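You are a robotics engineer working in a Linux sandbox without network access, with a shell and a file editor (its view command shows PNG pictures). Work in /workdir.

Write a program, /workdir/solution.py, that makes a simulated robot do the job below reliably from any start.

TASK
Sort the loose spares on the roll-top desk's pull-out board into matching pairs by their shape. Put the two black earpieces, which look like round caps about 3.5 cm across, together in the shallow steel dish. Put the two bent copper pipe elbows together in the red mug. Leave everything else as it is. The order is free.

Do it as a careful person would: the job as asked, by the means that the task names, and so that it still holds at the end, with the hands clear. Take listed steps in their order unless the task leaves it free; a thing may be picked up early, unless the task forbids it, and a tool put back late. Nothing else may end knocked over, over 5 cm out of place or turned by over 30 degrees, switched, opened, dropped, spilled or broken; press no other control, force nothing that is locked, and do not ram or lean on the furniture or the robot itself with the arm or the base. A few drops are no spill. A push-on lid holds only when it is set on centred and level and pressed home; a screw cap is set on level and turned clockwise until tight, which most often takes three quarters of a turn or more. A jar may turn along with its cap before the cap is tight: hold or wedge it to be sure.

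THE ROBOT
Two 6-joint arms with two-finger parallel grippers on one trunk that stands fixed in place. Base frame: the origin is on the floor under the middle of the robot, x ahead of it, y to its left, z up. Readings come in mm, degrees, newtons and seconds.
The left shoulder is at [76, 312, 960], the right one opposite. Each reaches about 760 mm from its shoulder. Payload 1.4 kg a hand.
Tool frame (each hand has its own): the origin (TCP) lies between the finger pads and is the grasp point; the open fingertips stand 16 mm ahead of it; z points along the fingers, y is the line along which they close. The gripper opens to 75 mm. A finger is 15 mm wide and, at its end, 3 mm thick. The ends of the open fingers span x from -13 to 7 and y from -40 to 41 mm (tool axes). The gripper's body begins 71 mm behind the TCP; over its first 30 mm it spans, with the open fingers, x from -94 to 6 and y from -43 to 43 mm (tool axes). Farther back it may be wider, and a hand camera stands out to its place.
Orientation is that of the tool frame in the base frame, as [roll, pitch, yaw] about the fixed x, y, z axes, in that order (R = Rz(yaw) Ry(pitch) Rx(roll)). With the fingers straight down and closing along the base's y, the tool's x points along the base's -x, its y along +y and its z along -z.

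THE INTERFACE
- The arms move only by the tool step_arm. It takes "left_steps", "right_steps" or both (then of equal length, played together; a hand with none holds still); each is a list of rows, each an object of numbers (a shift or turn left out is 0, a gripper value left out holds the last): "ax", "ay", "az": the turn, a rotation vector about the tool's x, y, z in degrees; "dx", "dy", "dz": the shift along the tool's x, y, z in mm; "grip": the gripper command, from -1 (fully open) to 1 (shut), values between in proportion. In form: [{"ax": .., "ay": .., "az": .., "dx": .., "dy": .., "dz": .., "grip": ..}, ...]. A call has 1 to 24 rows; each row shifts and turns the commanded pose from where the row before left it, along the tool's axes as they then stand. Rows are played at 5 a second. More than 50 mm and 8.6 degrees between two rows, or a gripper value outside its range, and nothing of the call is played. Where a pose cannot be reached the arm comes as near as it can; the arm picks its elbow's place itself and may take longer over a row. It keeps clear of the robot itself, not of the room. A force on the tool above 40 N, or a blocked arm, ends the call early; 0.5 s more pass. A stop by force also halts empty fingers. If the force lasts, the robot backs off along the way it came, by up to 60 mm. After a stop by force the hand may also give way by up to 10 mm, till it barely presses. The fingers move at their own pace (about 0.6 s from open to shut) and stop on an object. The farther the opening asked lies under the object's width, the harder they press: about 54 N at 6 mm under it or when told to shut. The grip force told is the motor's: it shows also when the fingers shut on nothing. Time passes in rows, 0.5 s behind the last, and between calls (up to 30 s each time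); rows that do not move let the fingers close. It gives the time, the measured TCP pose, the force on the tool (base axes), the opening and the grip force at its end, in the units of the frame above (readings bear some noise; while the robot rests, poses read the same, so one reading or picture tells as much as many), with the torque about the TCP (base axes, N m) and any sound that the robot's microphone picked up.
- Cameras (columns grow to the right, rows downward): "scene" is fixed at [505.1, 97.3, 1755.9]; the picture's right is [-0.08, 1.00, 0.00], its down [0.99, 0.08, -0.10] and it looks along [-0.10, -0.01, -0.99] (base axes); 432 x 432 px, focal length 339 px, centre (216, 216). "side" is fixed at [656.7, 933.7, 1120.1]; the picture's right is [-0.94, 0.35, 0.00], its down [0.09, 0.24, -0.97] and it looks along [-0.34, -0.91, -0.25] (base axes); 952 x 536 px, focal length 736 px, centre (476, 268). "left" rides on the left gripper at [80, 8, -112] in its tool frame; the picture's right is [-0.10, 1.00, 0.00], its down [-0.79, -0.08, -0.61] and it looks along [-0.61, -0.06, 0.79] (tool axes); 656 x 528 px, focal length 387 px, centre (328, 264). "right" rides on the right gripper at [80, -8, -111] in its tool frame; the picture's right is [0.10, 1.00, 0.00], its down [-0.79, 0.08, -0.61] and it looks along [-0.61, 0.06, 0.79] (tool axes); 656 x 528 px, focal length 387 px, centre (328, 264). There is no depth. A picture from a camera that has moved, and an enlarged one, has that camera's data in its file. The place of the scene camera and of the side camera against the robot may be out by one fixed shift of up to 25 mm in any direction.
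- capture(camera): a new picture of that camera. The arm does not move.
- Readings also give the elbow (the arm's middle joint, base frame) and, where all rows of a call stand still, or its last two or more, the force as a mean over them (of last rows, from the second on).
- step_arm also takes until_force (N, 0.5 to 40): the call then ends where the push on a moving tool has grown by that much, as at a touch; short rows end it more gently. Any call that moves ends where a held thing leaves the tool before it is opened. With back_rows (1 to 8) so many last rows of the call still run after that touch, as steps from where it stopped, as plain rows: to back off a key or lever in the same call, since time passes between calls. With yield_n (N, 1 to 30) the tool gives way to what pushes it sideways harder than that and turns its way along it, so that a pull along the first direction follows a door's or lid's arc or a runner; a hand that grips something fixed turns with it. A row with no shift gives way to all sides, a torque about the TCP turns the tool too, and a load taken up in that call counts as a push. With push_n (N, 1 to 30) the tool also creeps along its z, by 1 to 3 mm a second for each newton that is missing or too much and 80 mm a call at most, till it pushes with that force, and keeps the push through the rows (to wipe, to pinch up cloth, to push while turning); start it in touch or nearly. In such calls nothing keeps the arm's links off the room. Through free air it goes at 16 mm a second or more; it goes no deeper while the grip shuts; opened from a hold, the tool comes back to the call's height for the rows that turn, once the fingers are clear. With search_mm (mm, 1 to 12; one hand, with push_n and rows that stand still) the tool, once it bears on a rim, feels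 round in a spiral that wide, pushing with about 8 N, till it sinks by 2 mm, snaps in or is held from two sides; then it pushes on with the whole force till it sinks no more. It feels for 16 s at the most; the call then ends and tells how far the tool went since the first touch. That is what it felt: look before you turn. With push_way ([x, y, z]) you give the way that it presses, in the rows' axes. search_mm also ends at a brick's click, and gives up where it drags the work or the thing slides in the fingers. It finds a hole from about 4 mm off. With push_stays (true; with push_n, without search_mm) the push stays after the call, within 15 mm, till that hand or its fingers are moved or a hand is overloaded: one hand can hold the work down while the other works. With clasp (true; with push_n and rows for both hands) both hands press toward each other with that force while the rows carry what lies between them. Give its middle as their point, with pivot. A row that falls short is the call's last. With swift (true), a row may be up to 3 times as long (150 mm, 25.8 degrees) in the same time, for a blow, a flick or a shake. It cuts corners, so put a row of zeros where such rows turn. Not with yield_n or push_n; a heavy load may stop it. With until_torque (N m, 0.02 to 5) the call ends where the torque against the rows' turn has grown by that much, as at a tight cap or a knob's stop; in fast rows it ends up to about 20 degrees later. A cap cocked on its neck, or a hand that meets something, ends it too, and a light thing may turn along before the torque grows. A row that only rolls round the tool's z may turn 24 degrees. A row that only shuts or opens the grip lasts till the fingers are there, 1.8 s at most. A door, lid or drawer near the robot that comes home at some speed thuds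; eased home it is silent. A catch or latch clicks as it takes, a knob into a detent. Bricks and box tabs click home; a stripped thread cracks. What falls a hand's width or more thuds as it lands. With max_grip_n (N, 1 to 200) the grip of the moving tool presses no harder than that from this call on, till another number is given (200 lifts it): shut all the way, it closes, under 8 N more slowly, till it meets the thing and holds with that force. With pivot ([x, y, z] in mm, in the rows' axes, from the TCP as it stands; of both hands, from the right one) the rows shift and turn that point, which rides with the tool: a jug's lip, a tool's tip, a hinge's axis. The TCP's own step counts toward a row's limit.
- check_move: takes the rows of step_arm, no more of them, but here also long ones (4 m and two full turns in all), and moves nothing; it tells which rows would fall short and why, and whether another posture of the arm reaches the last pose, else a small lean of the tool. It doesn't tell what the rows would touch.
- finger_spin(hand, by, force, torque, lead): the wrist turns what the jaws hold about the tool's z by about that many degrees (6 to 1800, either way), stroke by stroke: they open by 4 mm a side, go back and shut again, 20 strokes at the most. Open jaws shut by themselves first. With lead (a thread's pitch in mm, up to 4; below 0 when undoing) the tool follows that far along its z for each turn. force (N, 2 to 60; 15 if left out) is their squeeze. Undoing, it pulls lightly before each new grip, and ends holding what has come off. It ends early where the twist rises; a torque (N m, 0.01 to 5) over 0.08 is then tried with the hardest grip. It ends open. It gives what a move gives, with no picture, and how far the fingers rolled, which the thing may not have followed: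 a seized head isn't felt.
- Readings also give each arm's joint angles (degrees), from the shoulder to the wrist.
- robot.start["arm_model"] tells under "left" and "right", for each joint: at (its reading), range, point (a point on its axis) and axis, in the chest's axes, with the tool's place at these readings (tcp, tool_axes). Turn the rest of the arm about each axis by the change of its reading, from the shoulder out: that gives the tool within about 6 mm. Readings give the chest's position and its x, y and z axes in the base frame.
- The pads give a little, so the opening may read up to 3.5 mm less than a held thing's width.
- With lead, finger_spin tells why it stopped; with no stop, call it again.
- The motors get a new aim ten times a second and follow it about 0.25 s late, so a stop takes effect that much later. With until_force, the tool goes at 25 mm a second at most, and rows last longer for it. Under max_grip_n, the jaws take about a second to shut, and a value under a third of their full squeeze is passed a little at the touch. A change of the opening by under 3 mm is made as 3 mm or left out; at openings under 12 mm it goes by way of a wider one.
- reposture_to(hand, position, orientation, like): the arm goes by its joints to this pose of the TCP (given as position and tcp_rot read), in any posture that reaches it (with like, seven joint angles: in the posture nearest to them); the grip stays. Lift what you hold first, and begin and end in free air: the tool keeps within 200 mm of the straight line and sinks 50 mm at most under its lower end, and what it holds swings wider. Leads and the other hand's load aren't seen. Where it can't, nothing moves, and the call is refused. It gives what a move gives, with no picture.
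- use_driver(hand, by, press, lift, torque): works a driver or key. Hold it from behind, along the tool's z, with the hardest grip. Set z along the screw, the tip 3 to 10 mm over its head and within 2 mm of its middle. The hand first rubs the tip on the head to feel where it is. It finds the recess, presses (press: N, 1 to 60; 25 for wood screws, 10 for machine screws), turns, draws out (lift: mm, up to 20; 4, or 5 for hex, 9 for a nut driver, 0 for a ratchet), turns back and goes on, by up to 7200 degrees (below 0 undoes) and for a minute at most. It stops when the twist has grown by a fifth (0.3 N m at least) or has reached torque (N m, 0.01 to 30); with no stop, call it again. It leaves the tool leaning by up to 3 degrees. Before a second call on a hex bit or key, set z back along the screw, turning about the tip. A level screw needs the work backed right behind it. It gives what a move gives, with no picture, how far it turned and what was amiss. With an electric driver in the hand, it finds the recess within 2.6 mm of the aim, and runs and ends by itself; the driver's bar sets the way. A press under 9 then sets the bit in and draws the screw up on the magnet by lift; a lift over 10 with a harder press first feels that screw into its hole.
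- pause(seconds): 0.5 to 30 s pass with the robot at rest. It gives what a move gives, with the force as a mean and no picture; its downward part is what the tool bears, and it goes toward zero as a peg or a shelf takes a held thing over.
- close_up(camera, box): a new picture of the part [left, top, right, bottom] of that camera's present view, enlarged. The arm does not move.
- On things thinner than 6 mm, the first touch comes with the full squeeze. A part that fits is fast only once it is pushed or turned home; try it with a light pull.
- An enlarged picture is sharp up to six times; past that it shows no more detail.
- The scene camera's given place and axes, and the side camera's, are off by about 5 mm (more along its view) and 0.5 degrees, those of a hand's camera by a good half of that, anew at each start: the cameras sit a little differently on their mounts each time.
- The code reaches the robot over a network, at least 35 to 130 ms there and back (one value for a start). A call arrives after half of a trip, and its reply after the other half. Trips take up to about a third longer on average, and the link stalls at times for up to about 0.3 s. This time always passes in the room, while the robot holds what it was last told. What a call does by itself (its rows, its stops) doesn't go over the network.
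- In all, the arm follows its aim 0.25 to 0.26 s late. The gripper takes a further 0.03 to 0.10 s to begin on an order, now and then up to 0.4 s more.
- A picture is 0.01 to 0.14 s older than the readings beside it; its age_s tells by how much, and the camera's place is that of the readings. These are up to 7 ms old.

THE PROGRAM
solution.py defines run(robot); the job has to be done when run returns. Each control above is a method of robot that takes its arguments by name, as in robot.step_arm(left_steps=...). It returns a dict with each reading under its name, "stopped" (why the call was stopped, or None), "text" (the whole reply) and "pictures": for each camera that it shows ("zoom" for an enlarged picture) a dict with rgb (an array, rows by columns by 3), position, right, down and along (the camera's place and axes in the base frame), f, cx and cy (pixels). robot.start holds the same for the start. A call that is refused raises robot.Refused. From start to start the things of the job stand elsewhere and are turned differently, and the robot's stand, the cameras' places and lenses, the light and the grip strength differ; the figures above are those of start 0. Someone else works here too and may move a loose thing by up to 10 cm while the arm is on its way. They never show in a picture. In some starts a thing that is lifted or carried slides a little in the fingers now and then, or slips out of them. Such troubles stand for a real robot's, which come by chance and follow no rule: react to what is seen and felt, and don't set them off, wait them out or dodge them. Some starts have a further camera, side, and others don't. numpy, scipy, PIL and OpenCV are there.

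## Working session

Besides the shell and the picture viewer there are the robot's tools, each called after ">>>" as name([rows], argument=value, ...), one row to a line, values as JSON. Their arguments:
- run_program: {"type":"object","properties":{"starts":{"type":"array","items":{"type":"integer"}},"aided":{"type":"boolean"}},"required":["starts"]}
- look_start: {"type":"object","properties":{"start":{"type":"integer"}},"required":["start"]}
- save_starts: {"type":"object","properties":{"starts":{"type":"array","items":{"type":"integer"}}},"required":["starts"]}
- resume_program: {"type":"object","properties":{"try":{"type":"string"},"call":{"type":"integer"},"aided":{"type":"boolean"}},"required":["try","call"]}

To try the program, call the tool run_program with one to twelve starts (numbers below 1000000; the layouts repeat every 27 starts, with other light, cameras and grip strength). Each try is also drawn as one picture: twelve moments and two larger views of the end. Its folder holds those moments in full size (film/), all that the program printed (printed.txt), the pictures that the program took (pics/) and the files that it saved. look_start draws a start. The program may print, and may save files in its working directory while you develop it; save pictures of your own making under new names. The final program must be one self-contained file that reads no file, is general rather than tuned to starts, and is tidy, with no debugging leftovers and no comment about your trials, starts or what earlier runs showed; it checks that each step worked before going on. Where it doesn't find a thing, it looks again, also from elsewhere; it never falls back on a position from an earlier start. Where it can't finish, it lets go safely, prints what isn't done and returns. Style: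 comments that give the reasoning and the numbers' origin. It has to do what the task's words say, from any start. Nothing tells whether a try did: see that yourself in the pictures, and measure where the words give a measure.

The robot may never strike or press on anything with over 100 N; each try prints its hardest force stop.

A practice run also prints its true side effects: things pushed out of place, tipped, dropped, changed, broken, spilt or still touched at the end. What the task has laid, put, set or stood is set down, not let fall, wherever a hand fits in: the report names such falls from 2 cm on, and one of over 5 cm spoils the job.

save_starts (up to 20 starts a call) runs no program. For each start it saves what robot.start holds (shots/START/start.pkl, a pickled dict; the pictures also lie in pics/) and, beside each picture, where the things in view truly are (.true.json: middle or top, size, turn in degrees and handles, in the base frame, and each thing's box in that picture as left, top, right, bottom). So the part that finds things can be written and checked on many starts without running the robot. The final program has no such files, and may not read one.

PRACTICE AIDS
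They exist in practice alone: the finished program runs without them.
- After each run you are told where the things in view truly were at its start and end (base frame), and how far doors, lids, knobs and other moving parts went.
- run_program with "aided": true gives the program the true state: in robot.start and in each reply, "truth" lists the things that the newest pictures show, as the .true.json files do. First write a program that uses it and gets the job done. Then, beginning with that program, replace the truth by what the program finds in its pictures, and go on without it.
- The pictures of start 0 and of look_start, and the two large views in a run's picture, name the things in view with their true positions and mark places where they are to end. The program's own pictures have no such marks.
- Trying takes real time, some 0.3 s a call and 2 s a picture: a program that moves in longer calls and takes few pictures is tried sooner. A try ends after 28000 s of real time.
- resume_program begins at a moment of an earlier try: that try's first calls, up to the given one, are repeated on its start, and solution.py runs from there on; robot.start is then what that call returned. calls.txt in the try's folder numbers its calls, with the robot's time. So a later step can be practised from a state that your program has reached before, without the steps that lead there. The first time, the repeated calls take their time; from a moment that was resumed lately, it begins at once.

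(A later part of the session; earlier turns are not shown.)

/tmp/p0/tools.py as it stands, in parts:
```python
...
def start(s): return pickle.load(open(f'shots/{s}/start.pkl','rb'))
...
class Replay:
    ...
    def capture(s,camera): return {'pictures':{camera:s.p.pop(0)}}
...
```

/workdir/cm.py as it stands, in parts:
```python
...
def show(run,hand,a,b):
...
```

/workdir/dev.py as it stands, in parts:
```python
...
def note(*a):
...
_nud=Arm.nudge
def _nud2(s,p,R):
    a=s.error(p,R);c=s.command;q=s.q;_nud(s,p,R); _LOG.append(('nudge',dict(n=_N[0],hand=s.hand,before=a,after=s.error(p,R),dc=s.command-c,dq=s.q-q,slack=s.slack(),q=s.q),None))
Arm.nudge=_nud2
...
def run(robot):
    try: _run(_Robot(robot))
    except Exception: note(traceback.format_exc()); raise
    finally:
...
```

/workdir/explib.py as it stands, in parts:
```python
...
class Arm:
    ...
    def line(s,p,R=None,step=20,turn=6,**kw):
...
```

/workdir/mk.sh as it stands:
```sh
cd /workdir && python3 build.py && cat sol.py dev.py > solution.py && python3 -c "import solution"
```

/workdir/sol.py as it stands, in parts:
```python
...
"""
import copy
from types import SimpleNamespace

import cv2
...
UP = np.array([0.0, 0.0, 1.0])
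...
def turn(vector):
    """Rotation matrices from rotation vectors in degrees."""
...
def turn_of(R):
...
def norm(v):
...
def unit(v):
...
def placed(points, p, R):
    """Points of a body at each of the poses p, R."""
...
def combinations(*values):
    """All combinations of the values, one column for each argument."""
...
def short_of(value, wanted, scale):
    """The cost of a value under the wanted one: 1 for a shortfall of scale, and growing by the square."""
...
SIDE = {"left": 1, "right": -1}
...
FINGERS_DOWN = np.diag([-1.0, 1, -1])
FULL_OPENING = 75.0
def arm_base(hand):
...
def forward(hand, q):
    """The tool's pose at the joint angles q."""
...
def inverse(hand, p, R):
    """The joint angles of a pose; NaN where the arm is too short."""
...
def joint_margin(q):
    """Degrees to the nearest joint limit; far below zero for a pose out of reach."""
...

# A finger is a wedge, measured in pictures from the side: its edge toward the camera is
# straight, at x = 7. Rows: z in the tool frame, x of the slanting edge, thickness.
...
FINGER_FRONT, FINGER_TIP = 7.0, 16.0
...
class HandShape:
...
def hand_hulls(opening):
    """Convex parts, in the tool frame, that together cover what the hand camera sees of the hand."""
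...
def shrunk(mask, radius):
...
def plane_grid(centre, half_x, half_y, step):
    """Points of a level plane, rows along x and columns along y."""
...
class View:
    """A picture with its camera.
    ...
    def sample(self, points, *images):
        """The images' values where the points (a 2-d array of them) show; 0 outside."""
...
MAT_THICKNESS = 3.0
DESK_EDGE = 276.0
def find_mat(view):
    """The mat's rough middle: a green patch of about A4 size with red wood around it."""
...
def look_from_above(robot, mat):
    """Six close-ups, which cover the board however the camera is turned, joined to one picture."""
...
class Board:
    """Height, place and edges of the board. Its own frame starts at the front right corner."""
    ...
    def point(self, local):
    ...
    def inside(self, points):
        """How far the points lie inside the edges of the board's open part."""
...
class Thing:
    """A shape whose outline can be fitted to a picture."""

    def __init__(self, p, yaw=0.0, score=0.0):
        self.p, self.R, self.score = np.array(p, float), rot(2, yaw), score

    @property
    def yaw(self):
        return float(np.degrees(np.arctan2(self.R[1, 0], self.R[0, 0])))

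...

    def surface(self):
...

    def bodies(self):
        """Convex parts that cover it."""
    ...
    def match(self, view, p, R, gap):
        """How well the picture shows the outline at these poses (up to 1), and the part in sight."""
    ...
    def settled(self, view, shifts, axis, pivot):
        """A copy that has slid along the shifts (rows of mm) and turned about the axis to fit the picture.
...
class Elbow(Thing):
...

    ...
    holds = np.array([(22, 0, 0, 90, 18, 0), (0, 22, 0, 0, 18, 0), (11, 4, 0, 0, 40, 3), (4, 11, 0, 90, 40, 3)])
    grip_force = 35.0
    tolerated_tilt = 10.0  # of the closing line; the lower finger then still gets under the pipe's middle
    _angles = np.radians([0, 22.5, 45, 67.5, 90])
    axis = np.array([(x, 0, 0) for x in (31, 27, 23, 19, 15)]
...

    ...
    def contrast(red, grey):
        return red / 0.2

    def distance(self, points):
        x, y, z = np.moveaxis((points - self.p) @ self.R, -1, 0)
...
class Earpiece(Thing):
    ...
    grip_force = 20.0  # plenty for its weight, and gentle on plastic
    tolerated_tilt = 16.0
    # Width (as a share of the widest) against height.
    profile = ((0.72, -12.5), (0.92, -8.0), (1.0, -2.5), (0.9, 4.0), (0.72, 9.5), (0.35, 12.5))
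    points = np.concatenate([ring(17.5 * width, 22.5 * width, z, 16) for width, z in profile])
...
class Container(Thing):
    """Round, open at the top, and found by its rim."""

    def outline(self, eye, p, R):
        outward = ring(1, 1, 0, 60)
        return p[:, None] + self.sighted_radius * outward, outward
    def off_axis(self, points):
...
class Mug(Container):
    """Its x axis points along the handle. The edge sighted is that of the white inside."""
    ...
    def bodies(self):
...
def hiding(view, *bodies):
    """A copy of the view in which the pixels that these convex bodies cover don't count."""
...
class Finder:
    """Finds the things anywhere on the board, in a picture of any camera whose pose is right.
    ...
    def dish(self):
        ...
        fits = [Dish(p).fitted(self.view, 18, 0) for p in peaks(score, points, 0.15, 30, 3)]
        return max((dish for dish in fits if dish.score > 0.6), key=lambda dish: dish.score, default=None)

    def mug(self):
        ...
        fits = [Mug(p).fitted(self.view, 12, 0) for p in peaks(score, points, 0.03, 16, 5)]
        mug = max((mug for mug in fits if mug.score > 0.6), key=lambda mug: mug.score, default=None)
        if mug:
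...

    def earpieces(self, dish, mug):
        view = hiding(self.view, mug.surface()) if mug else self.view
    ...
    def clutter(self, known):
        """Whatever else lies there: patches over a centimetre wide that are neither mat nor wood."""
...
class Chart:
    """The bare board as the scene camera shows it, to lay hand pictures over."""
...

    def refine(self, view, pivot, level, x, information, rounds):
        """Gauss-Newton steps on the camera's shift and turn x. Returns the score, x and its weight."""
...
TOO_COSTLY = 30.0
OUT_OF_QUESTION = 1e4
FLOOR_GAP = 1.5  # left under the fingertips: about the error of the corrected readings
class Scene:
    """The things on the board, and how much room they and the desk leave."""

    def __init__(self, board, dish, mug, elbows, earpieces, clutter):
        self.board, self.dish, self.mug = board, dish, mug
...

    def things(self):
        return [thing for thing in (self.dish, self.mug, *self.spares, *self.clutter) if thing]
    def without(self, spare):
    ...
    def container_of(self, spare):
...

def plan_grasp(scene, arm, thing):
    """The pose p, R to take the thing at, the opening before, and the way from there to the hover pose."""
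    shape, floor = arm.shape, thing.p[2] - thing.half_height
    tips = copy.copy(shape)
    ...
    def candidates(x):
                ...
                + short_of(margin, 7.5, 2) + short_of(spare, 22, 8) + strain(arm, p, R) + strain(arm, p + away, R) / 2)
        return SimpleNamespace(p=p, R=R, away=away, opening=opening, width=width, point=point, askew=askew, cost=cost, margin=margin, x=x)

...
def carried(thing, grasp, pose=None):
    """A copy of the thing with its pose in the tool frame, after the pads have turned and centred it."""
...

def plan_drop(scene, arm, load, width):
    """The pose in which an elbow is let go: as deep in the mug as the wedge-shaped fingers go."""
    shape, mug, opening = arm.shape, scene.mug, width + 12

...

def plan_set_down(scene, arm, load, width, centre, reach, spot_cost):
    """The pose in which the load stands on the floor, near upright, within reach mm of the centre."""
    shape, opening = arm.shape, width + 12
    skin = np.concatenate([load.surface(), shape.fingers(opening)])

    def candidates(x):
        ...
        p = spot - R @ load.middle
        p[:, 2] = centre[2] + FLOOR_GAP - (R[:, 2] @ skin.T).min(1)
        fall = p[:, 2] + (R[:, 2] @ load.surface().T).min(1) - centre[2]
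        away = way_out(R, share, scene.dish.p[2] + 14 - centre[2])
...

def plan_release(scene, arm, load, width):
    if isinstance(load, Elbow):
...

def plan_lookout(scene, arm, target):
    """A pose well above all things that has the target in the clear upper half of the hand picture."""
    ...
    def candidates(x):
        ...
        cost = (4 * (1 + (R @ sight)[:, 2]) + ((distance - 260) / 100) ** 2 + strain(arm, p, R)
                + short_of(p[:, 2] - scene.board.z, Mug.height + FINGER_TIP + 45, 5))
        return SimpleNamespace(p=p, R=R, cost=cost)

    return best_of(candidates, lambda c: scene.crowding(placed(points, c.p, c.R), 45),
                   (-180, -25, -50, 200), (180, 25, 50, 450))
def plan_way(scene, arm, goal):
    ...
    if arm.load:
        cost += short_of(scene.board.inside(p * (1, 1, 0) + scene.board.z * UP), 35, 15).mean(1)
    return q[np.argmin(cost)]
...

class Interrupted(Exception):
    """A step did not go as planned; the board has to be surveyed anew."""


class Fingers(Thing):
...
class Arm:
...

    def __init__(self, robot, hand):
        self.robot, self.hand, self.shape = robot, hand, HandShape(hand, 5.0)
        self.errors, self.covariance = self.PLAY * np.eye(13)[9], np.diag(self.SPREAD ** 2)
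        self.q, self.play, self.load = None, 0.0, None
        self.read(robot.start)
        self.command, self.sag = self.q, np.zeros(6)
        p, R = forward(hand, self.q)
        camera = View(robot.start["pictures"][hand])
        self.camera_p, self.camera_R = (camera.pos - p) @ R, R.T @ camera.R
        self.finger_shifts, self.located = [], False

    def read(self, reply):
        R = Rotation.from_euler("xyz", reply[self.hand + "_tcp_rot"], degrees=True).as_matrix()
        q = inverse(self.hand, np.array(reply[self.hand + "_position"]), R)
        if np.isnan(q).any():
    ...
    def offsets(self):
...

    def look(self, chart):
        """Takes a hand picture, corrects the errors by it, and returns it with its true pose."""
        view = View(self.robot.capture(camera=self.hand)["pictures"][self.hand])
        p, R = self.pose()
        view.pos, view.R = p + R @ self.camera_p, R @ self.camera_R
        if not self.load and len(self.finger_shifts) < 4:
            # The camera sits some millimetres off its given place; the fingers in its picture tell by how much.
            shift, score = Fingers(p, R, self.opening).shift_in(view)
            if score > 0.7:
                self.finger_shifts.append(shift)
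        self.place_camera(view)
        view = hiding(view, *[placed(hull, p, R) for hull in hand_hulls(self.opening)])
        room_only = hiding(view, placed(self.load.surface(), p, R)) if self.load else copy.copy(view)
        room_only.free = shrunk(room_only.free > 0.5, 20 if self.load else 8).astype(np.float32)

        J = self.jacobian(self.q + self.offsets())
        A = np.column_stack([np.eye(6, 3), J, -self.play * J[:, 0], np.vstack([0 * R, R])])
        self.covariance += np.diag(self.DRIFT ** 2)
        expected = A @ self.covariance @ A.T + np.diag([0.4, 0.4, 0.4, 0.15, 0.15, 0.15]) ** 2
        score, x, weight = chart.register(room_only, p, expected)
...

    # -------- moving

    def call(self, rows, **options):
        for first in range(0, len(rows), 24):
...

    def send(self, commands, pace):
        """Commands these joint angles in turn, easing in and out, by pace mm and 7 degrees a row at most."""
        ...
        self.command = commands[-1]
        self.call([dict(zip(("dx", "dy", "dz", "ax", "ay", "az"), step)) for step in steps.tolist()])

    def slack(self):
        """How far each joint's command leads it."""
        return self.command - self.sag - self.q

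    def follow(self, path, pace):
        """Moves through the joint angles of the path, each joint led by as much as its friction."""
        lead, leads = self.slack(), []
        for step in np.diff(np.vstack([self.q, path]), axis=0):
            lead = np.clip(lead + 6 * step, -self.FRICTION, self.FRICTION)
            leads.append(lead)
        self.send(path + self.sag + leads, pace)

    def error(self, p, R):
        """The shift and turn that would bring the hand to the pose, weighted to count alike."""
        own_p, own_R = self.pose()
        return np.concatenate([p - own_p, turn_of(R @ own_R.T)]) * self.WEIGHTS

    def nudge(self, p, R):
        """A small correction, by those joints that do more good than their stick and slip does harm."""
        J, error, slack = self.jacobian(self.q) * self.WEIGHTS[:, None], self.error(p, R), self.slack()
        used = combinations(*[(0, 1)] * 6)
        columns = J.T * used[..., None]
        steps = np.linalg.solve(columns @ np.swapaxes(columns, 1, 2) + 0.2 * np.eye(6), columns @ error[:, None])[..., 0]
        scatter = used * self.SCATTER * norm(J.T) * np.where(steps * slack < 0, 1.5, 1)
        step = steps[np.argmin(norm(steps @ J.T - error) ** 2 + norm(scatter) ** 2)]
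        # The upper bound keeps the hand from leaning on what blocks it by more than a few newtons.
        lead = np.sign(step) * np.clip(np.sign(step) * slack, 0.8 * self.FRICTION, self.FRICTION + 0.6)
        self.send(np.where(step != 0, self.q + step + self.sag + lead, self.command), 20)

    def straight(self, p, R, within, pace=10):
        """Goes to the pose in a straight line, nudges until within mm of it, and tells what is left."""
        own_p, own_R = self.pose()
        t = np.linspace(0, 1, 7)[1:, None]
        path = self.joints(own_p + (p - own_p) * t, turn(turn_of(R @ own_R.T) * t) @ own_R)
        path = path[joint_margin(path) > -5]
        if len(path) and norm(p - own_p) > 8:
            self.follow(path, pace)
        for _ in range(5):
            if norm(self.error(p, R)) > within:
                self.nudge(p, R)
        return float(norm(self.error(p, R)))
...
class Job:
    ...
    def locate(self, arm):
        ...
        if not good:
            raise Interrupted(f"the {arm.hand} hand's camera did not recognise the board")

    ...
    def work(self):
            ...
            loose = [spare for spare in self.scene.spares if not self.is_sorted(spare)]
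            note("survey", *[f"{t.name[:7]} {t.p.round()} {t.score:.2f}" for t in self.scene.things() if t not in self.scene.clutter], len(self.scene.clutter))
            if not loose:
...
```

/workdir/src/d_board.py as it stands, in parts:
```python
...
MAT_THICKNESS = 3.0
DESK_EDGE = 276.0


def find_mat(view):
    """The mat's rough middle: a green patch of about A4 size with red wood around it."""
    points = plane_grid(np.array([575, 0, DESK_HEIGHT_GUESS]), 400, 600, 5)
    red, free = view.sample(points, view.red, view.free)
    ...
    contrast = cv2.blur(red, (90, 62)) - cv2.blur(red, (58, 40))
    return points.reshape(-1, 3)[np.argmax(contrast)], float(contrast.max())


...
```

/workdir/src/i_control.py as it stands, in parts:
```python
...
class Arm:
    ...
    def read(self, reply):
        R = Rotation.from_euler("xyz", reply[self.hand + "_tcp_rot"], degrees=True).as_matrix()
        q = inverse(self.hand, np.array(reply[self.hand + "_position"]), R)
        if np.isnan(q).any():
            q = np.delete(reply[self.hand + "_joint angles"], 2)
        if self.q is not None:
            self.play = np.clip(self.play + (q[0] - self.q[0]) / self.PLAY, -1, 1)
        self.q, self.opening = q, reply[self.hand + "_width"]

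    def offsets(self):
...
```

```bash
cd /workdir && python3 - <<'E'
s=open('src/i_control.py').read()
a=s.index('    def __init__(self, robot, hand):');b=s.index('    def read(self, reply):')
s=s[:a]+'''    def __init__(self, robot, hand):
        self.robot, self.hand, self.shape = robot, hand, HandShape(hand, 5.0)
        self.errors, self.covariance = self.PLAY * np.eye(13)[9], np.diag(self.SPREAD ** 2)
        self.q, self.play = None, 0.0
        self.read(robot.start)
        self.command, self.command_known = self.q, True
        p, R = forward(hand, self.q)
        camera = View(robot.start["pictures"][hand])
        self.camera_p, self.camera_R = (camera.pos - p) @ R, R.T @ camera.R
        self.finger_shifts = []
        self.located = self.registered = False  # any picture, and the last one, fitted the chart
        self.load = None                        # what it holds, with the pose in the tool frame

'''+s[b:]
a=s.index('    def look(self, chart):');b=s.index('        J = self.jacobian(self.q + self.offsets())')
s=s[:a]+'''    def look(self, chart):
        """Takes a hand picture, corrects the errors by it, and returns it with its true pose."""
        view = View(self.robot.capture(camera=self.hand)["pictures"][self.hand])
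        p, R = self.pose()
        view.pos, view.R = p + R @ self.camera_p, R @ self.camera_R
        if not self.load and len(self.finger_shifts) < 4:
            # The camera sits some millimetres off its given place; the fingers in its picture tell by how much.
            shift, score = Fingers(p, R, self.opening).shift_in(view)
            if score > 0.7:
                self.finger_shifts.append(shift)
        self.place_camera(view)
        view = hiding(view, *[placed(hull, p, R) for hull in hand_hulls(self.opening)])
        if self.load:
            self.follow_load(view)
            view = hiding(view, placed(self.load.surface(), p, R))
        room_only = copy.copy(view)
        room_only.free = shrunk(view.free > 0.5, 20 if self.load else 8).astype(np.float32)

'''+s[b:]
s=s.replace('''    # -------- moving
''','''    def follow_load(self, view):
        """Between the pads a thing can slide along them and turn about the closing line."""
        own, (p, R) = copy.copy(view), self.pose()
        own.pos, own.R = (view.pos - p) @ R, R.T @ view.R
        found = self.load.settled(own, np.array([(4, 0, 0), (0, 0, 4.0)]), np.array([0, 15, 0]), np.array([0, 0, 8]))
        unmoved = self.load.match(own, self.load.p[None], self.load.R[None], 1.5)[0][0]
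        note("load", self.opening, unmoved, found.score, found.middle - self.load.middle, turn_of(found.R @ self.load.R.T)[1])
        if found.score > max(found.least_score, unmoved + 0.08):
            self.load = found

    # -------- moving
''')
a=s.index('    def call(self, rows, **options):');b=s.index('    def send(self')
s=s[:a]+'''    def call(self, control, **arguments):
        try:
            reply = getattr(self.robot, control)(**arguments)
            self.read(reply)
            trouble = reply["stopped"]
        except self.robot.Refused as refusal:
            trouble = f"the robot refused: {refusal}"
        if trouble:
            self.command, self.command_known = self.q, False
        if self.load and self.opening < EMPTY:
            trouble, self.load = f"the {self.load.name} slipped out", None
        if trouble:
            raise Interrupted(trouble)

    def step(self, rows, **options):
        for first in range(0, len(rows), 24):
            self.call("step_arm", **{self.hand + "_steps": rows[first:first + 24]}, **options)

'''+s[b:]
s=s.replace('self.call([dict(zip(','self.step([dict(zip(')
a=s.index('    def slack(self):')
s=s[:a]+'''    def slack(self):
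        """How far each joint's command leads it.

        The arm comes to rest about a millimetre from where friction alone would leave it. When
        it is stretched that makes degrees in the joints, so this part is filtered out.
        """
        J = self.jacobian(self.q)
        spread = J * self.FRICTION ** 2
        noise = np.diag([0.8, 0.8, 0.8, 0.08, 0.08, 0.08]) ** 2
        return spread.T @ np.linalg.solve(spread @ J.T + noise, J @ (self.command - self.q))

    def follow(self, path, pace):
        """Moves through the joint angles of the path, each joint led by as much as its friction."""
        lead, leads = self.slack(), []
        for step in np.diff(np.vstack([self.q, path]), axis=0):
            lead = np.clip(lead + 6 * step, -self.FRICTION, self.FRICTION)
            leads.append(lead)
        self.send(path + leads, pace)

    def error(self, p, R):
        """The shift and turn that would bring the hand to the pose."""
        own_p, own_R = self.pose()
        return np.concatenate([p - own_p, turn_of(R @ own_R.T)])

    def nudge(self, p, R, weights):
        """A small correction, by those joints that do more good than their stick and slip does harm."""
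        J, error, slack = weights @ self.jacobian(self.q), weights @ self.error(p, R), self.slack()
        used = combinations(*[(0, 1)] * 6)
        columns = J.T * used[..., None]
        steps = np.linalg.solve(columns @ np.swapaxes(columns, 1, 2) + 0.3 * np.eye(6), columns @ error[:, None])[..., 0]
        scatter = used * self.SCATTER * norm(J.T) * np.where(steps * slack < 0, 1.5, 1)
        step = steps[np.argmin(norm(steps @ J.T - error) ** 2 + norm(scatter) ** 2)]
        # The upper bound keeps the hand from leaning on what blocks it by more than a few newtons.
        lead = np.sign(step) * np.clip(np.sign(step) * slack, 0.8 * self.FRICTION, self.FRICTION + 0.6)
        self.send(self.command + np.where(step != 0, step + lead - slack, 0), 20)

    def straight(self, p, R, pace=10):
        """Goes to the pose in a straight line, as far as it is in reach."""
        own_p, own_R = self.pose()
        t = np.linspace(0, 1, 7)[1:, None]
        path = self.joints(own_p + (p - own_p) * t, turn(turn_of(R @ own_R.T) * t) @ own_R)
        path = path[joint_margin(path) > -5]
        if len(path) and norm(p - own_p) > 8:
            self.follow(path, pace)

    def settle(self, p, R, on_the_way=False):
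        """Goes to the pose, nudges until it is within 2.5 mm, and tells how much is left."""
        self.straight(p, R, pace=7)
        weights = np.diag(self.WEIGHTS)
        if on_the_way:
            # The shoulder's friction leaves up to 12 mm in height, which the way down makes good.
            sagging = unit(weights @ self.jacobian(self.q)[:, 1])
            weights = (np.eye(6) - 0.75 * np.outer(sagging, sagging)) @ weights
        for _ in range(5):
            if norm(weights @ self.error(p, R)) > 2.5:
                self.nudge(p, R, weights)
        return float(norm(weights @ self.error(p, R)))

    def rise(self, by):
        """Up, and a little toward the shoulder so that it stays within reach."""
        p, R = self.pose()
        self.straight(p + by * (UP + 0.25 * unit(arm_base(self.hand) - p)), R)

    def travel(self, scene, p, R):
        self.follow(plan_way(scene, self, self.joints(p, R)), 16 if self.load else 30)

    def park(self, scene):
        """Beside the trunk, where the hand is clear of the desk and out of the scene camera's way."""
        position = np.array([230, 330 * SIDE[self.hand], 1020.0])
        q = inverse(self.hand, position, FINGERS_DOWN)
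        if np.abs(q - self.q).max() > 4:
            self.travel(scene, *self.pose(q))
        if not self.command_known:
            # Rows are steps from the commanded pose, which a stop has moved; this sets it anew.
            self.command, self.command_known = q, True
            self.call("reposture_to", hand=self.hand, position=position.tolist(), orientation=[180, 0, 180],
                      like=np.insert(q, 2, 0).tolist())

    def open_to(self, opening):
        self.step([{"grip": float(1 - 2 * min(opening, FULL_OPENING) / FULL_OPENING)}])

    def shut(self, force):
        self.step([{"grip": 1.0}] * 2, max_grip_n=force)


'''
s=s.replace('''class Interrupted(Exception):
    """A step did not go as planned; the board has to be surveyed anew."""
''','''EMPTY = 10.0  # fingers that shut further hold nothing: the thinnest thing reads 17 mm


class Interrupted(Exception):
    """A step did not go as planned and has to be begun anew."""
''')
open('src/i_control.py','w').write(s)

s=open('src/e_things.py').read()
s=s.replace('''    grip_force = 35.0
''','''    grip_force = 35.0
    least_score = 0.48
''').replace('''    tolerated_tilt = 16.0
''','''    tolerated_tilt = 16.0
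    least_score = 0.62
''').replace('''    """Round, open at the top, and found by its rim."""
''','''    """Round, open at the top, and found by its rim."""

    least_score, leeway = 0.6, (3.0, 3.0, 3.0)
''').replace('''    """A shape whose outline can be fitted to a picture."""
''','''    """A shape whose outline can be fitted to a picture.

    Its least_score lies between what the outline scores in its true place (0.7 to 1) and
    by chance elsewhere. The leeway is how far a hand picture is expected to show it off.
    """

    leeway = (1.5, 1.5, 1.0)
''').replace('''        return red / 0.2

''','''        """Copper is redder than all around it but the mug, which is far redder."""
        return np.maximum(red, -red - 0.3) / 0.2

''')
s=s.replace('dish.score > 0.6)','dish.score > dish.least_score)').replace('mug.score > 0.6)','mug.score > mug.least_score)')
s=s.replace('''    def earpieces(self, dish, mug):''','''    def copper_in(self, mug):
        """The area of copper, in square millimetres, that shows through the mug's mouth."""
        points = plane_grid(mug.p, 40, 40, 1.0)
        red, = self.view.sample(points, self.view.red)
        return int(((red - self.mat_red > 0.5) & (mug.off_axis(points) < mug.inner_radius - 2)).sum())

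    def earpieces(self, dish, mug):''')
open('src/e_things.py','w').write(s)

s=open('src/g_chart.py').read()
s=s.replace('''    def refine(self''','''    def finder(self, view):
        """A finder for a hand picture, whose colour cast and brightness are taken from the bare board."""
        points, colours, valid = self.levels[1]
        own, free = view.sample(points, np.dstack([view.red, view.grey]), hiding(view, *self.bodies).free)
        red, grey = np.median((own - colours)[valid & (free > 0.99)], 0)
        return Finder(self.board, view, self.board.mat_red + red, self.board.mat_grey + grey)

    def refine(self''',1)
open('src/g_chart.py','w').write(s)

s=open('src/h_plan.py').read()
a=s.index('    def __init__(self, board, dish');b=s.index('    def things(self)')
s=s[:a]+'''    def __init__(self, board):
        self.board, self.dish, self.mug, self.spares, self.clutter = board, None, None, [], []

    def add(self, finder):
        """Adds what the finder's picture shows and is not known yet."""
        self.dish, self.mug = self.dish or finder.dish(), self.mug or finder.mug()
        for kind, found in ((Elbow, finder.elbows), (Earpiece, finder.earpieces)):
            for spare in found(self.dish, self.mug):
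                if len(self.all_of(kind)) < 2 and all(norm(spare.middle - other.middle) > 15 for other in self.spares):
                    self.spares.append(spare)
                    self.clutter = [thing for thing in self.clutter if norm(thing.p - spare.middle) > 15]

    def all_of(self, kind):
        return [spare for spare in self.spares if isinstance(spare, kind)]

    def loose(self):
        """The spares that are still to be sorted."""
        return self.all_of(Elbow) + [spare for spare in self.all_of(Earpiece)
                                     if not self.dish or self.dish.off_axis(spare.p) > self.dish.sighted_radius - 8]

'''+s[b:]
s=s.replace('''def plan_grasp(scene, arm, thing):
    """The pose p, R to take the thing at, the opening before, and the way from there to the hover pose."""
''','''def plan_grasp(scene, arm, thing, failed):
    """The pose p, R to take the thing at, the opening before, and the way from there to the hover pose.

    Poses like those of the failed grasps cost more, so that a new try is another try.
    """
''')
s=s.replace('''        return SimpleNamespace(p=p, R=R, away=away, opening=opening, width=width, point''','''        for other in failed:
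            cost += 5 * np.exp(-(norm(p - other.p) / 25) ** 2 - 3 * ((R - other.R) ** 2).sum((1, 2)))
        return SimpleNamespace(p=p, R=R, away=away, opening=opening, width=width, point''')
s=s.replace('''def plan_drop(scene, arm, load, width):''','''def plan_drop(scene, arm, load, opening):''').replace("shape, mug, opening = arm.shape, scene.mug, width + 12","shape, mug = arm.shape, scene.mug")
s=s.replace("def plan_set_down(scene, arm, load, width, centre, reach, spot_cost):","def plan_set_down(scene, arm, load, opening, centre, reach, spot_cost):").replace("    shape, opening = arm.shape, width + 12\n","    shape = arm.shape\n")
s=s.replace("        p[:, 2] = centre[2] + FLOOR_GAP - (R[:, 2] @ skin.T).min(1)\n","        p[:, 2] = centre[2] - (R[:, 2] @ skin.T).min(1)\n")
a=s.index('def plan_release(');b=s.index('def plan_lookout(')
s=s[:a]+'''def plan_release(scene, arm, load, opening):
    if isinstance(load, Elbow):
        return plan_drop(scene, arm, load, opening)
    dish = scene.dish
    # A ring 28 mm from the middle leaves room for the second earpiece and keeps both off the wall.
    return plan_set_down(scene, arm, load, opening, np.array([*dish.p[:2], dish.floor]), (36, 36),
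                         lambda spot: ((dish.off_axis(spot) - 28) / 8) ** 2)


def plan_put_back(scene, arm, load, opening, near):
    """A pose to set the load down on a free part of the board, near the given point."""
    board = scene.board

    def spot_cost(spot):
        return ((norm((spot - near)[:, :2]) / 120) ** 2 + short_of(board.inside(spot), 45, 8)
                + short_of(scene.dish.off_axis(spot), 115, 12) + short_of(scene.mug.off_axis(spot), 90, 12))

    return plan_set_down(scene, arm, load, opening, board.point((DESK_EDGE / 2, board.width / 2, MAT_THICKNESS)),
                         (100, board.width / 2 - 40), spot_cost)


'''+s[b:]
s=s.replace('''                + short_of(p[:, 2] - scene.board.z, Mug.height + FINGER_TIP + 45, 5))
''','''                + short_of(p[:, 2] - scene.board.z, Mug.height + FINGER_TIP + 45, 5))
        if arm.load:
            cost += short_of(scene.board.inside(p), 50, 20)
''')
s=s.replace("scene.board.inside(p * (1, 1, 0) + scene.board.z * UP)","scene.board.inside(p)")
open('src/h_plan.py','w').write(s)
E
cat > src/j_job.py <<'E'
# ---------------------------------------------------------------- the job

ROUNDS = 24  # four are needed; the others are for slips, misses and things that were moved


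class Job:
    def __init__(self, robot):
        self.robot = robot
        self.arms = [Arm(robot, hand) for hand in SIDE]
        self.board = self.mat = self.scene = self.chart = None
        self.in_mug, self.copper = 0, 0  # elbows in the mug, and the area of copper seen there
        self.handled = None              # what was lifted since the last survey, and where it lay
        self.deliveries = 0              # tries to deliver it
        self.failed = []                 # grasps that failed
        self.doubted = []                # places where a hand picture missed a thing

    # -------- looking

    def survey(self):
        """With both arms out of the way, finds everything anew in the scene camera's pictures."""
        for arm in self.arms:
            arm.park(self.scene)
        if self.board is None:
            self.mat = find_mat(self.robot)
        top = look_from_above(self.robot, self.mat)
        board = self.board = self.board or Board(top, self.mat)
        finder = Finder(board, top, board.mat_red, board.mat_grey)
        scene = self.scene = Scene(board)
        scene.add(finder)
        scene.clutter = finder.clutter(scene.things())
        self.chart = Chart(board, top, [body for thing in scene.things() for body in thing.bodies()])

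        # Elbows in the mug hide each other, so they are counted as they go in: the one that
        # was lifted is there if it is gone from the board and the mug shows more copper.
        self.in_mug = min(self.in_mug, 2 - len(scene.all_of(Elbow)))
        if scene.mug:
            before, self.copper = self.copper, finder.copper_in(scene.mug)
            if isinstance(self.handled, Elbow) and self.missing(Elbow) and self.copper > before + 60:
                self.in_mug += 1
            self.handled = None
        note("survey", *[f"{t.name[:7]} {t.p.round()} {t.score:.2f}" for t in scene.things() if t not in scene.clutter], len(scene.clutter), "copper", self.copper, self.in_mug)

    def missing(self, kind):
        return 2 - len(self.scene.all_of(kind)) - self.in_mug * (kind is Elbow)

    def all_found(self):
        return self.scene.dish and self.scene.mug and not self.missing(Elbow) and not self.missing(Earpiece)

    def lookouts(self, arm, targets=None):
        """Hand pictures from well above the targets, or the arm's side of the board, that fit the chart."""
        board = self.board
        spots = ((110, 130), (150, 30), (60, 60), (200, 150), (130, -60))  # from the front edge and the middle
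        for target in targets or [board.point((x, board.width / 2 + y * SIDE[arm.hand], 0)) for x, y in spots]:
            lookout = plan_lookout(self.scene, arm, target)
            if lookout.cost < TOO_COSTLY:
                arm.travel(self.scene, lookout.p, lookout.R)
                view = arm.look(self.chart)
                if arm.registered:
                    yield view

    def look_around(self):
        """Seeks with the hand cameras what the scene camera does not show."""
        for arm in self.arms:
            if not self.all_found():
                for view in self.lookouts(arm):
                    self.scene.add(self.chart.finder(view))
                    if self.all_found():
                        break
                arm.park(self.scene)

    def seen_again(self, view, thing):
        """The thing as the hand picture has it, or None if it is no longer where it was."""
        nearer = [other for other in (self.scene.dish, self.scene.mug)
                  if other.name != thing.name and norm(other.p - view.pos) < norm(thing.p - view.pos)]
        view = hiding(view, *[body for other in nearer for body in other.bodies()])
        if thing.match(view, thing.p[None], thing.R[None], 2.5)[1][0] < 0.35:
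            return thing  # too little of it is in sight to tell
        found = thing.settled(view, np.diag(thing.leeway), 4 * UP, thing.middle)
        note("check", thing.name, found.score, found.p - thing.p, found.yaw - thing.yaw)
        if found.score > thing.least_score:
            return found
        # If it was found in the same place again after a doubt, the hand picture is to blame.
        if any(norm(thing.p - place) < 6 for place in self.doubted):
            return thing
        self.doubted.append(thing.p)
        return None

    def find_again(self, arm, container):
        """Seeks a container that was moved while the hand is full."""
        arm.rise(40)
        spot = container.p - container.height * UP
        for view in self.lookouts(arm, [spot, spot + (70, 70, 0), spot + (70, -70, 0), spot + (-70, 0, 0)]):
            finder = self.chart.finder(view)
            dish, mug = finder.dish(), finder.mug()
            self.scene.dish, self.scene.mug = dish or self.scene.dish, mug or self.scene.mug
            if self.scene.container_of(arm.load) is not container:
                return
        self.put_back(arm, near=self.handled.middle)

    # -------- taking

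    def choose(self):
        """The grasp, spare and arm that cost least, with the release that follows counted in."""
        # Elbows go first: one that slips into the dish is easier to fetch from an empty one.
        options = [(plan_grasp(self.scene, arm, spare, self.failed), spare, arm)
                   for spare in self.scene.loose() for arm in self.arms]
        costs = [grasp.cost + 12 * isinstance(spare, Earpiece) for grasp, spare, _ in options]
        best, least = None, 6 * TOO_COSTLY
        for i in np.argsort(costs):
            grasp, spare, arm = options[i]
            if costs[i] < least - 1:
                release = plan_release(self.scene.without(spare), arm, carried(spare, grasp), grasp.width + 12)
                # If this arm cannot deliver it, it can still hand it on by way of the board.
                cost = costs[i] + min(release.cost, 2 * TOO_COSTLY) / 2
                if cost < least:
                    best, least = options[i], cost
        return best

    def take(self, arm, spare, grasp):
        arm.open_to(grasp.opening)
        arm.travel(self.scene, grasp.p + grasp.away, grasp.R)
        view = arm.look(self.chart)
        for container in (self.scene.dish, self.scene.mug):
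            if container.off_axis(grasp.p) < container.span + 90 and not self.seen_again(view, container):
                raise Interrupted(f"the {container.name} is not where it was")
        now = self.seen_again(view, spare)
        if now:
            shift = (now.middle - spare.middle) * (1, 1, 0)
            note("mid", arm.settle(grasp.p + shift + grasp.away / 2, grasp.R, on_the_way=True))
            now = self.seen_again(arm.look(self.chart), now)
        if not now:
            raise Interrupted(f"the {spare.name} is not where it was")

        self.failed.append(grasp)  # until it has held
        shift = (now.middle - spare.middle) * (1, 1, 0)
        # Aimed to just touch the floor, which stops the soft arm more exactly than its joints do.
        miss = arm.settle(grasp.p + shift - FLOOR_GAP * UP, grasp.R)
        note("miss", miss, arm.pose()[0] - grasp.p - shift)
        if miss < 8:
            arm.shut(spare.grip_force)
            note("width", arm.opening, grasp.width)
            # The pads give by up to 3.5 mm, and an oval that lies askew is some 5 mm wider.
            if grasp.width - 7 < arm.opening < grasp.width + 8:
                p, R = arm.pose()
                arm.load = carried(spare, grasp, (p - shift, R))
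                self.scene, self.handled, self.deliveries = self.scene.without(spare), spare, 0
            else:
                arm.open_to(grasp.opening)
        held = arm.load is not None
        arm.straight(grasp.p + shift + grasp.away, grasp.R)
        if not held:
            raise Interrupted(f"the fingers did not get hold of the {spare.name}")
        self.failed.pop()

    # -------- letting go

    def deliver(self, arm):
        """Brings the load to its container, or else back onto the board."""
        self.deliveries += 1
        arm.shut(arm.load.grip_force)  # shows whether it is still there
        arm.look(self.chart)
        load, container = arm.load, self.scene.container_of(arm.load)
        # The fingers open wider with each try, in case the load has clung to them.
        release = plan_release(self.scene, arm, load, arm.opening + 8 + 4 * self.deliveries)
        note("release", release.cost, release.x)
        if release.cost > TOO_COSTLY or self.deliveries > 4:
            return self.put_back(arm, near=container.p)

        arm.travel(self.scene, release.p + release.away, release.R)
        for share in (0.85, None):
            now = self.seen_again(arm.look(self.chart), container)
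            if not now:
                print(f"The {container.name} is not where it was.")
                return self.find_again(arm, container)
            if norm(arm.load.middle - load.middle) > 6:
                raise Interrupted(f"the {load.name} has slid in the fingers")
            # Little of the board shows from here, so the container itself is the better guide.
            p = release.p + now.p - container.p
            if share:
                note("mid", arm.settle(p + share * release.away, release.R, on_the_way=True))
        self.let_go(arm, p, release, slack=10)

    def put_back(self, arm, near):
        release = plan_put_back(self.scene, arm, arm.load, arm.opening + 12, near)
        note("put back", release.cost, release.x)
        if release.cost > OUT_OF_QUESTION:
            raise Interrupted(f"there is no room to put the {arm.load.name} down")
        arm.travel(self.scene, release.p + release.away, release.R)
        arm.look(self.chart)
        self.let_go(arm, release.p, release, slack=18)

    def let_go(self, arm, p, release, slack):
        """Lowers the load, opens if it got to within slack mm, and makes sure that the hand is empty."""
        load = arm.load
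        miss = arm.settle(p, release.R)
        note("miss", miss, arm.pose()[0] - p)
        if miss < slack:
            arm.load = None
            arm.open_to(release.opening)
        arm.straight(p + release.away, release.R)
        arm.shut(load.grip_force)
        if arm.opening > EMPTY:
            arm.load = load
            raise Interrupted(f"the {load.name} is still in the hand")

    # -------- the whole

    def next_step(self):
        """Does one step of the job, and tells whether there was one to do."""
        for arm in self.arms:
            if arm.load:
                self.deliver(arm)
                return True
        self.survey()
        scene = self.scene
        if not self.all_found() and not (scene.dish and scene.mug and scene.loose()):
            self.look_around()
        choice = scene.dish and scene.mug and self.choose()
        if not choice:
            return False
        grasp, spare, arm = choice
        if not arm.located:
            # Two pictures of the board pin down the arm's errors, and with them its true reach.
            if not list(islice(self.lookouts(arm), 2)):
                raise Interrupted(f"the {arm.hand} hand's camera did not recognise the board")
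            grasp = plan_grasp(scene, arm, spare, self.failed)
        note("grasp", spare.name, arm.hand, grasp.cost, grasp.margin, grasp.x)
        if grasp.cost < OUT_OF_QUESTION:
            self.take(arm, spare, grasp)
            self.deliver(arm)
        return True

    def clear_hands(self):
        for arm in self.arms:
            if arm.load:
                self.put_back(arm, near=self.handled.middle)
            arm.park(self.scene)

    def attempt(self, step):
        try:
            return step()
        except Interrupted as reason:
            print(f"Trying again: {reason}.")
            note("OVER", reason)
            return True

    def report(self):
        scene = self.scene
        if scene is None:
            return print("Not done: the board was not found.")
        left = [f"the {kind.name} was not found" for kind, found in ((Dish, scene.dish), (Mug, scene.mug)) if not found]
        left += [f"one {spare.name} is still on the board" for spare in scene.loose()]
        for kind, container in ((Elbow, Mug), (Earpiece, Dish)):
            left += [f"one {kind.name} is seen neither in the {container.name} nor on the board"] * self.missing(kind)
        note("REPORT", left)
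        print("Not done: " + "; ".join(left) + "." if left else "Done: earpieces in the dish, elbows in the mug.")


def run(robot):
    job = Job(robot)
    for _ in range(ROUNDS):
        if not job.attempt(job.next_step):
            break
    for _ in range(3):
        if not job.attempt(job.clear_hands):
            break
    job.report()
E
python3 - <<'E'
import os
os.chdir('/workdir')
s=open('src/a_head.py').read()
s=s.replace("import copy\n","import copy\nfrom itertools import islice\n")
open('src/a_head.py','w').write(s)
from tools import *
import sol as S
c=[]
for i in range(40):
    st=pickle.load(open(f'shots/{i}/start.pkl','rb')); c.append(round(S.find_mat(S.View(st['pictures']['scene']))[1],2))
print(c)
E
```

```text
[0.22, 0.21, 0.23, 0.23, 0.21, 0.22, 0.22, 0.24, 0.22, 0.23, 0.23, 0.21, 0.21, 0.23, 0.22, 0.22, 0.22, 0.23, 0.23, 0.26, 0.25, 0.22, 0.23, 0.23, 0.23, 0.23, 0.21, 0.24, 0.22, 0.23, 0.24, 0.23, 0.22, 0.23, 0.22, 0.23, 0.23, 0.22, 0.23, 0.22]
```

```bash
cd /workdir && python3 - <<'E'
s=open('src/j_job.py').read()
a=s.index("        self.failed.append(grasp)");b=s.index("    # -------- letting go")
s=s[:a]+'''        self.failed.append(grasp)  # until it has held
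        shift = (now.middle - spare.middle) * (1, 1, 0)
        try:
            # Aimed to just touch the floor, which stops the soft arm more exactly than its joints do.
            miss = arm.settle(grasp.p + shift - FLOOR_GAP * UP, grasp.R)
            note("miss", miss, arm.pose()[0] - grasp.p - shift)
            if miss > 8:
                raise Interrupted(f"the fingers did not get down to the {spare.name}")
            arm.shut(spare.grip_force)
            note("width", arm.opening, grasp.width)
            # The pads give by up to 3.5 mm, and an oval that lies askew is some 5 mm wider.
            if not grasp.width - 7 < arm.opening < grasp.width + 8:
                raise Interrupted(f"the fingers did not close on the {spare.name} as planned")
            p, R = arm.pose()
            arm.load = carried(spare, grasp, (p - shift, R))
            self.scene, self.handled, self.deliveries = self.scene.without(spare), spare, 0
        finally:
            if not arm.load:
                arm.open_to(grasp.opening)
            arm.straight(grasp.p + shift + grasp.away, grasp.R)
        self.failed.pop()

'''+s[b:]
s=s.replace('''        miss = arm.settle(p, release.R)
        note("miss", miss, arm.pose()[0] - p)
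        if miss < slack:
            arm.load = None
            arm.open_to(release.opening)
        arm.straight(p + release.away, release.R)
''','''        try:
            miss = arm.settle(p, release.R)
            note("miss", miss, arm.pose()[0] - p)
            if miss < slack:
                arm.load = None
                arm.open_to(release.opening)
        finally:
            arm.straight(p + release.away, release.R)
''')
open('src/j_job.py','w').write(s)
s=open('src/d_board.py').read()
s=s.replace('''def find_mat(view):
    """The mat's rough middle: a green patch of about A4 size with red wood around it."""
''','''def find_mat(robot):
    """The mat's rough middle: a green patch of about A4 size with red wood around it."""
    view = View(robot.capture(camera="scene")["pictures"]["scene"])
''').replace('''    return points.reshape(-1, 3)[np.argmax(contrast)], float(contrast.max())
''','''    if contrast.max() < 0.11:  # half of what the mat gives
        raise Interrupted("the scene camera does not show the mat")
    return points.reshape(-1, 3)[np.argmax(contrast)]
''').replace("DESK_EDGE = 276.0\n","DESK_EDGE = 276.0        # from the board's front edge to the desk top that overhangs it, as measured\n")
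open('src/d_board.py','w').write(s)
s=open('src/i_control.py').read()
s=s.replace('''

class Interrupted(Exception):
    """A step did not go as planned and has to be begun anew."""
''','')
open('src/i_control.py','w').write(s)
s=open('src/a_head.py').read()
s=s.replace('''Rotation


# -------''','''Rotation


class Interrupted(Exception):
    """A step did not go as planned and has to be begun anew."""


# -------''',1)
open('src/a_head.py','w').write(s)
s=open('dev.py').read()
s=s.replace("def _nud2(s,p,R):","def _nud2(s,p,R,w):").replace("_nud(s,p,R);","_nud(s,p,R,w);")
s=s.replace("note(traceback.format_exc()); raise","note('CRASH',traceback.format_exc()[-900:])")
open('dev.py','w').write(s)
E
sh mk.sh; cat > ns.py <<'E'
"""short summary of runs: python3 ns.py 011"""
import glob,sys,re
for d in sorted(glob.glob(f'runs/{sys.argv[1]}_*'),key=lambda d:int(d.split('start')[1])):
    try: L=open(d+'/notes.txt').read().splitlines()
    except: continue
    out=[];low=[]
    for l in L:
        w=l.split()
        if len(w)<2: continue
        if w[1]=='grasp': k=3 if w[2]=='earpiece' else 4; out.append('| %s%s G%s'%(w[2][:2],w[k][0].upper(),w[k+1][:-1]))
        elif w[1]=='miss': out.append('m'+w[2][:-1])
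        elif w[1]=='width': out.append('w%.0f'%float(w[2]))
        elif w[1]=='release': out.append('R'+w[2][:-1])
        elif w[1]=='put': out.append('PUTBACK')
        elif w[1]=='OVER': out.append(w[0]+'<'+' '.join(w[2:])[:60]+'>')
        elif w[1]=='CRASH': out.append('CRASH '+L[-3][:100])
        elif w[1]=='REPORT': out.append(' '.join(w[2:]))
        elif w[1]=='survey': out.append('c'+w[-2])
        elif w[1]=='END': out.append('%ss'%w[3])
    print(d.split('start')[1],' '.join(out))
E
```

```text
(no output)
```

>>> run_program(starts=[7,9], aided=true)

```text
start 7: the program ran to its end; ended at 237 s after 147 calls; force stops 0; side effects: none; picture: runs/011_start7/film.png
truly, at the start (base frame, mm): earpiece middle [696.0, 170.0, 750.0], turned -150.0 degrees; steel parts dish middle [575.0, 33.0, 759.0], turned 180.0 degrees; earpiece middle [685.0, 127.0, 751.0], turned -150.0 degrees; copper elbow middle [498.0, 238.0, 744.0], turned 53.0 degrees; mug middle [545.0, -129.0, 783.0], turned -90.0 degrees; copper elbow middle [695.0, -110.0, 744.0], turned -45.0 degrees; case opener middle [610.0, 167.0, 747.0], turned 155.0 degrees
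truly, at the end (base frame, mm): earpiece middle [564.0, 9.0, 764.0], turned 161.0 degrees; steel parts dish middle [575.0, 33.0, 759.0], turned -180.0 degrees; earpiece middle [598.0, 50.0, 765.0], turned -133.0 degrees; copper elbow middle [551.0, -114.0, 753.0], turned -31.0 degrees; mug middle [545.0, -129.0, 783.0], turned -90.0 degrees; copper elbow middle [534.0, -101.0, 771.0], turned -4.0 degrees; black desk chair backrest middle [257.0, 655.0, 742.0], turned to -0.0 degrees (shut 0.0, open 18.0)
truly, parts that move: black desk chair backrest turns from 0 (shut) to 18 (open) degrees: -0 at the start, -0 to -0 on the way, -0 at the end; roll-top desk right writing board slides from 0 (shut) to 320 (open) mm: 300 at the start, 299.9 to 300 on the way, 299.9 at the end
Trying again: the copper elbow has slid in the fingers.
Done: earpieces in the dish, elbows in the mug.

start 9: the program ran to its end; ended at 234 s after 140 calls; force stops 0; side effects: none; picture: runs/011_start9/film.png
truly, at the start (base frame, mm): earpiece middle [696.0, 270.0, 750.0], turned -150.0 degrees; steel parts dish middle [575.0, 133.0, 759.0], turned 180.0 degrees; earpiece middle [685.0, 227.0, 751.0], turned -150.0 degrees; copper elbow middle [556.0, 347.0, 744.0], turned -83.0 degrees; mug middle [521.0, -3.0, 785.0], turned -177.0 degrees; copper elbow middle [695.0, -23.0, 744.0], turned -38.0 degrees; case opener middle [610.0, 267.0, 747.0], turned 155.0 degrees; work mat middle [620.0, 155.0, 736.0], turned -179.0 degrees
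truly, at the end (base frame, mm): earpiece middle [572.0, 104.0, 764.0], turned 180.0 degrees; steel parts dish middle [576.0, 132.0, 759.0], turned 180.0 degrees; earpiece middle [580.0, 161.0, 765.0], turned -95.0 degrees; copper elbow middle [545.0, -6.0, 753.0], turned 143.0 degrees; mug middle [521.0, -4.0, 785.0], turned -177.0 degrees; copper elbow middle [541.0, -8.0, 771.0], turned -26.0 degrees
truly, parts that move: roll-top desk right writing board slides from 0 (shut) to 320 (open) mm: 300 at the start, 299.8 to 300 on the way, 299.8 at the end
Done: earpieces in the dish, elbows in the mug.
```

```bash
cd /workdir && python3 ns.py 011
```

```text
7 c7 | coL G0.0 m0.5 w17 R1.5 [29]<the copper elbow has slid in the fingers> R3.7 m1.8 c718 | coR G4.4 m3.2 w38 R4.3 m0.8 c1021 | eaL G2.7 m4.3 w34 R0.0 m1.2 c1018 | eaL G4.2 m2.3 w34 R0.0 m1.0 c1019 [] 717s
9 c0 | coL G0.0 m1.9 w17 R1.4 m1.7 c787 | coR G5.4 m3.3 w39 R4.3 m2.0 c1114 | eaL G2.3 m3.5 w34 R0.0 m1.0 c1121 | eaL G3.1 m2.0 w34 R0.0 m2.3 c1115 [] 666s
```

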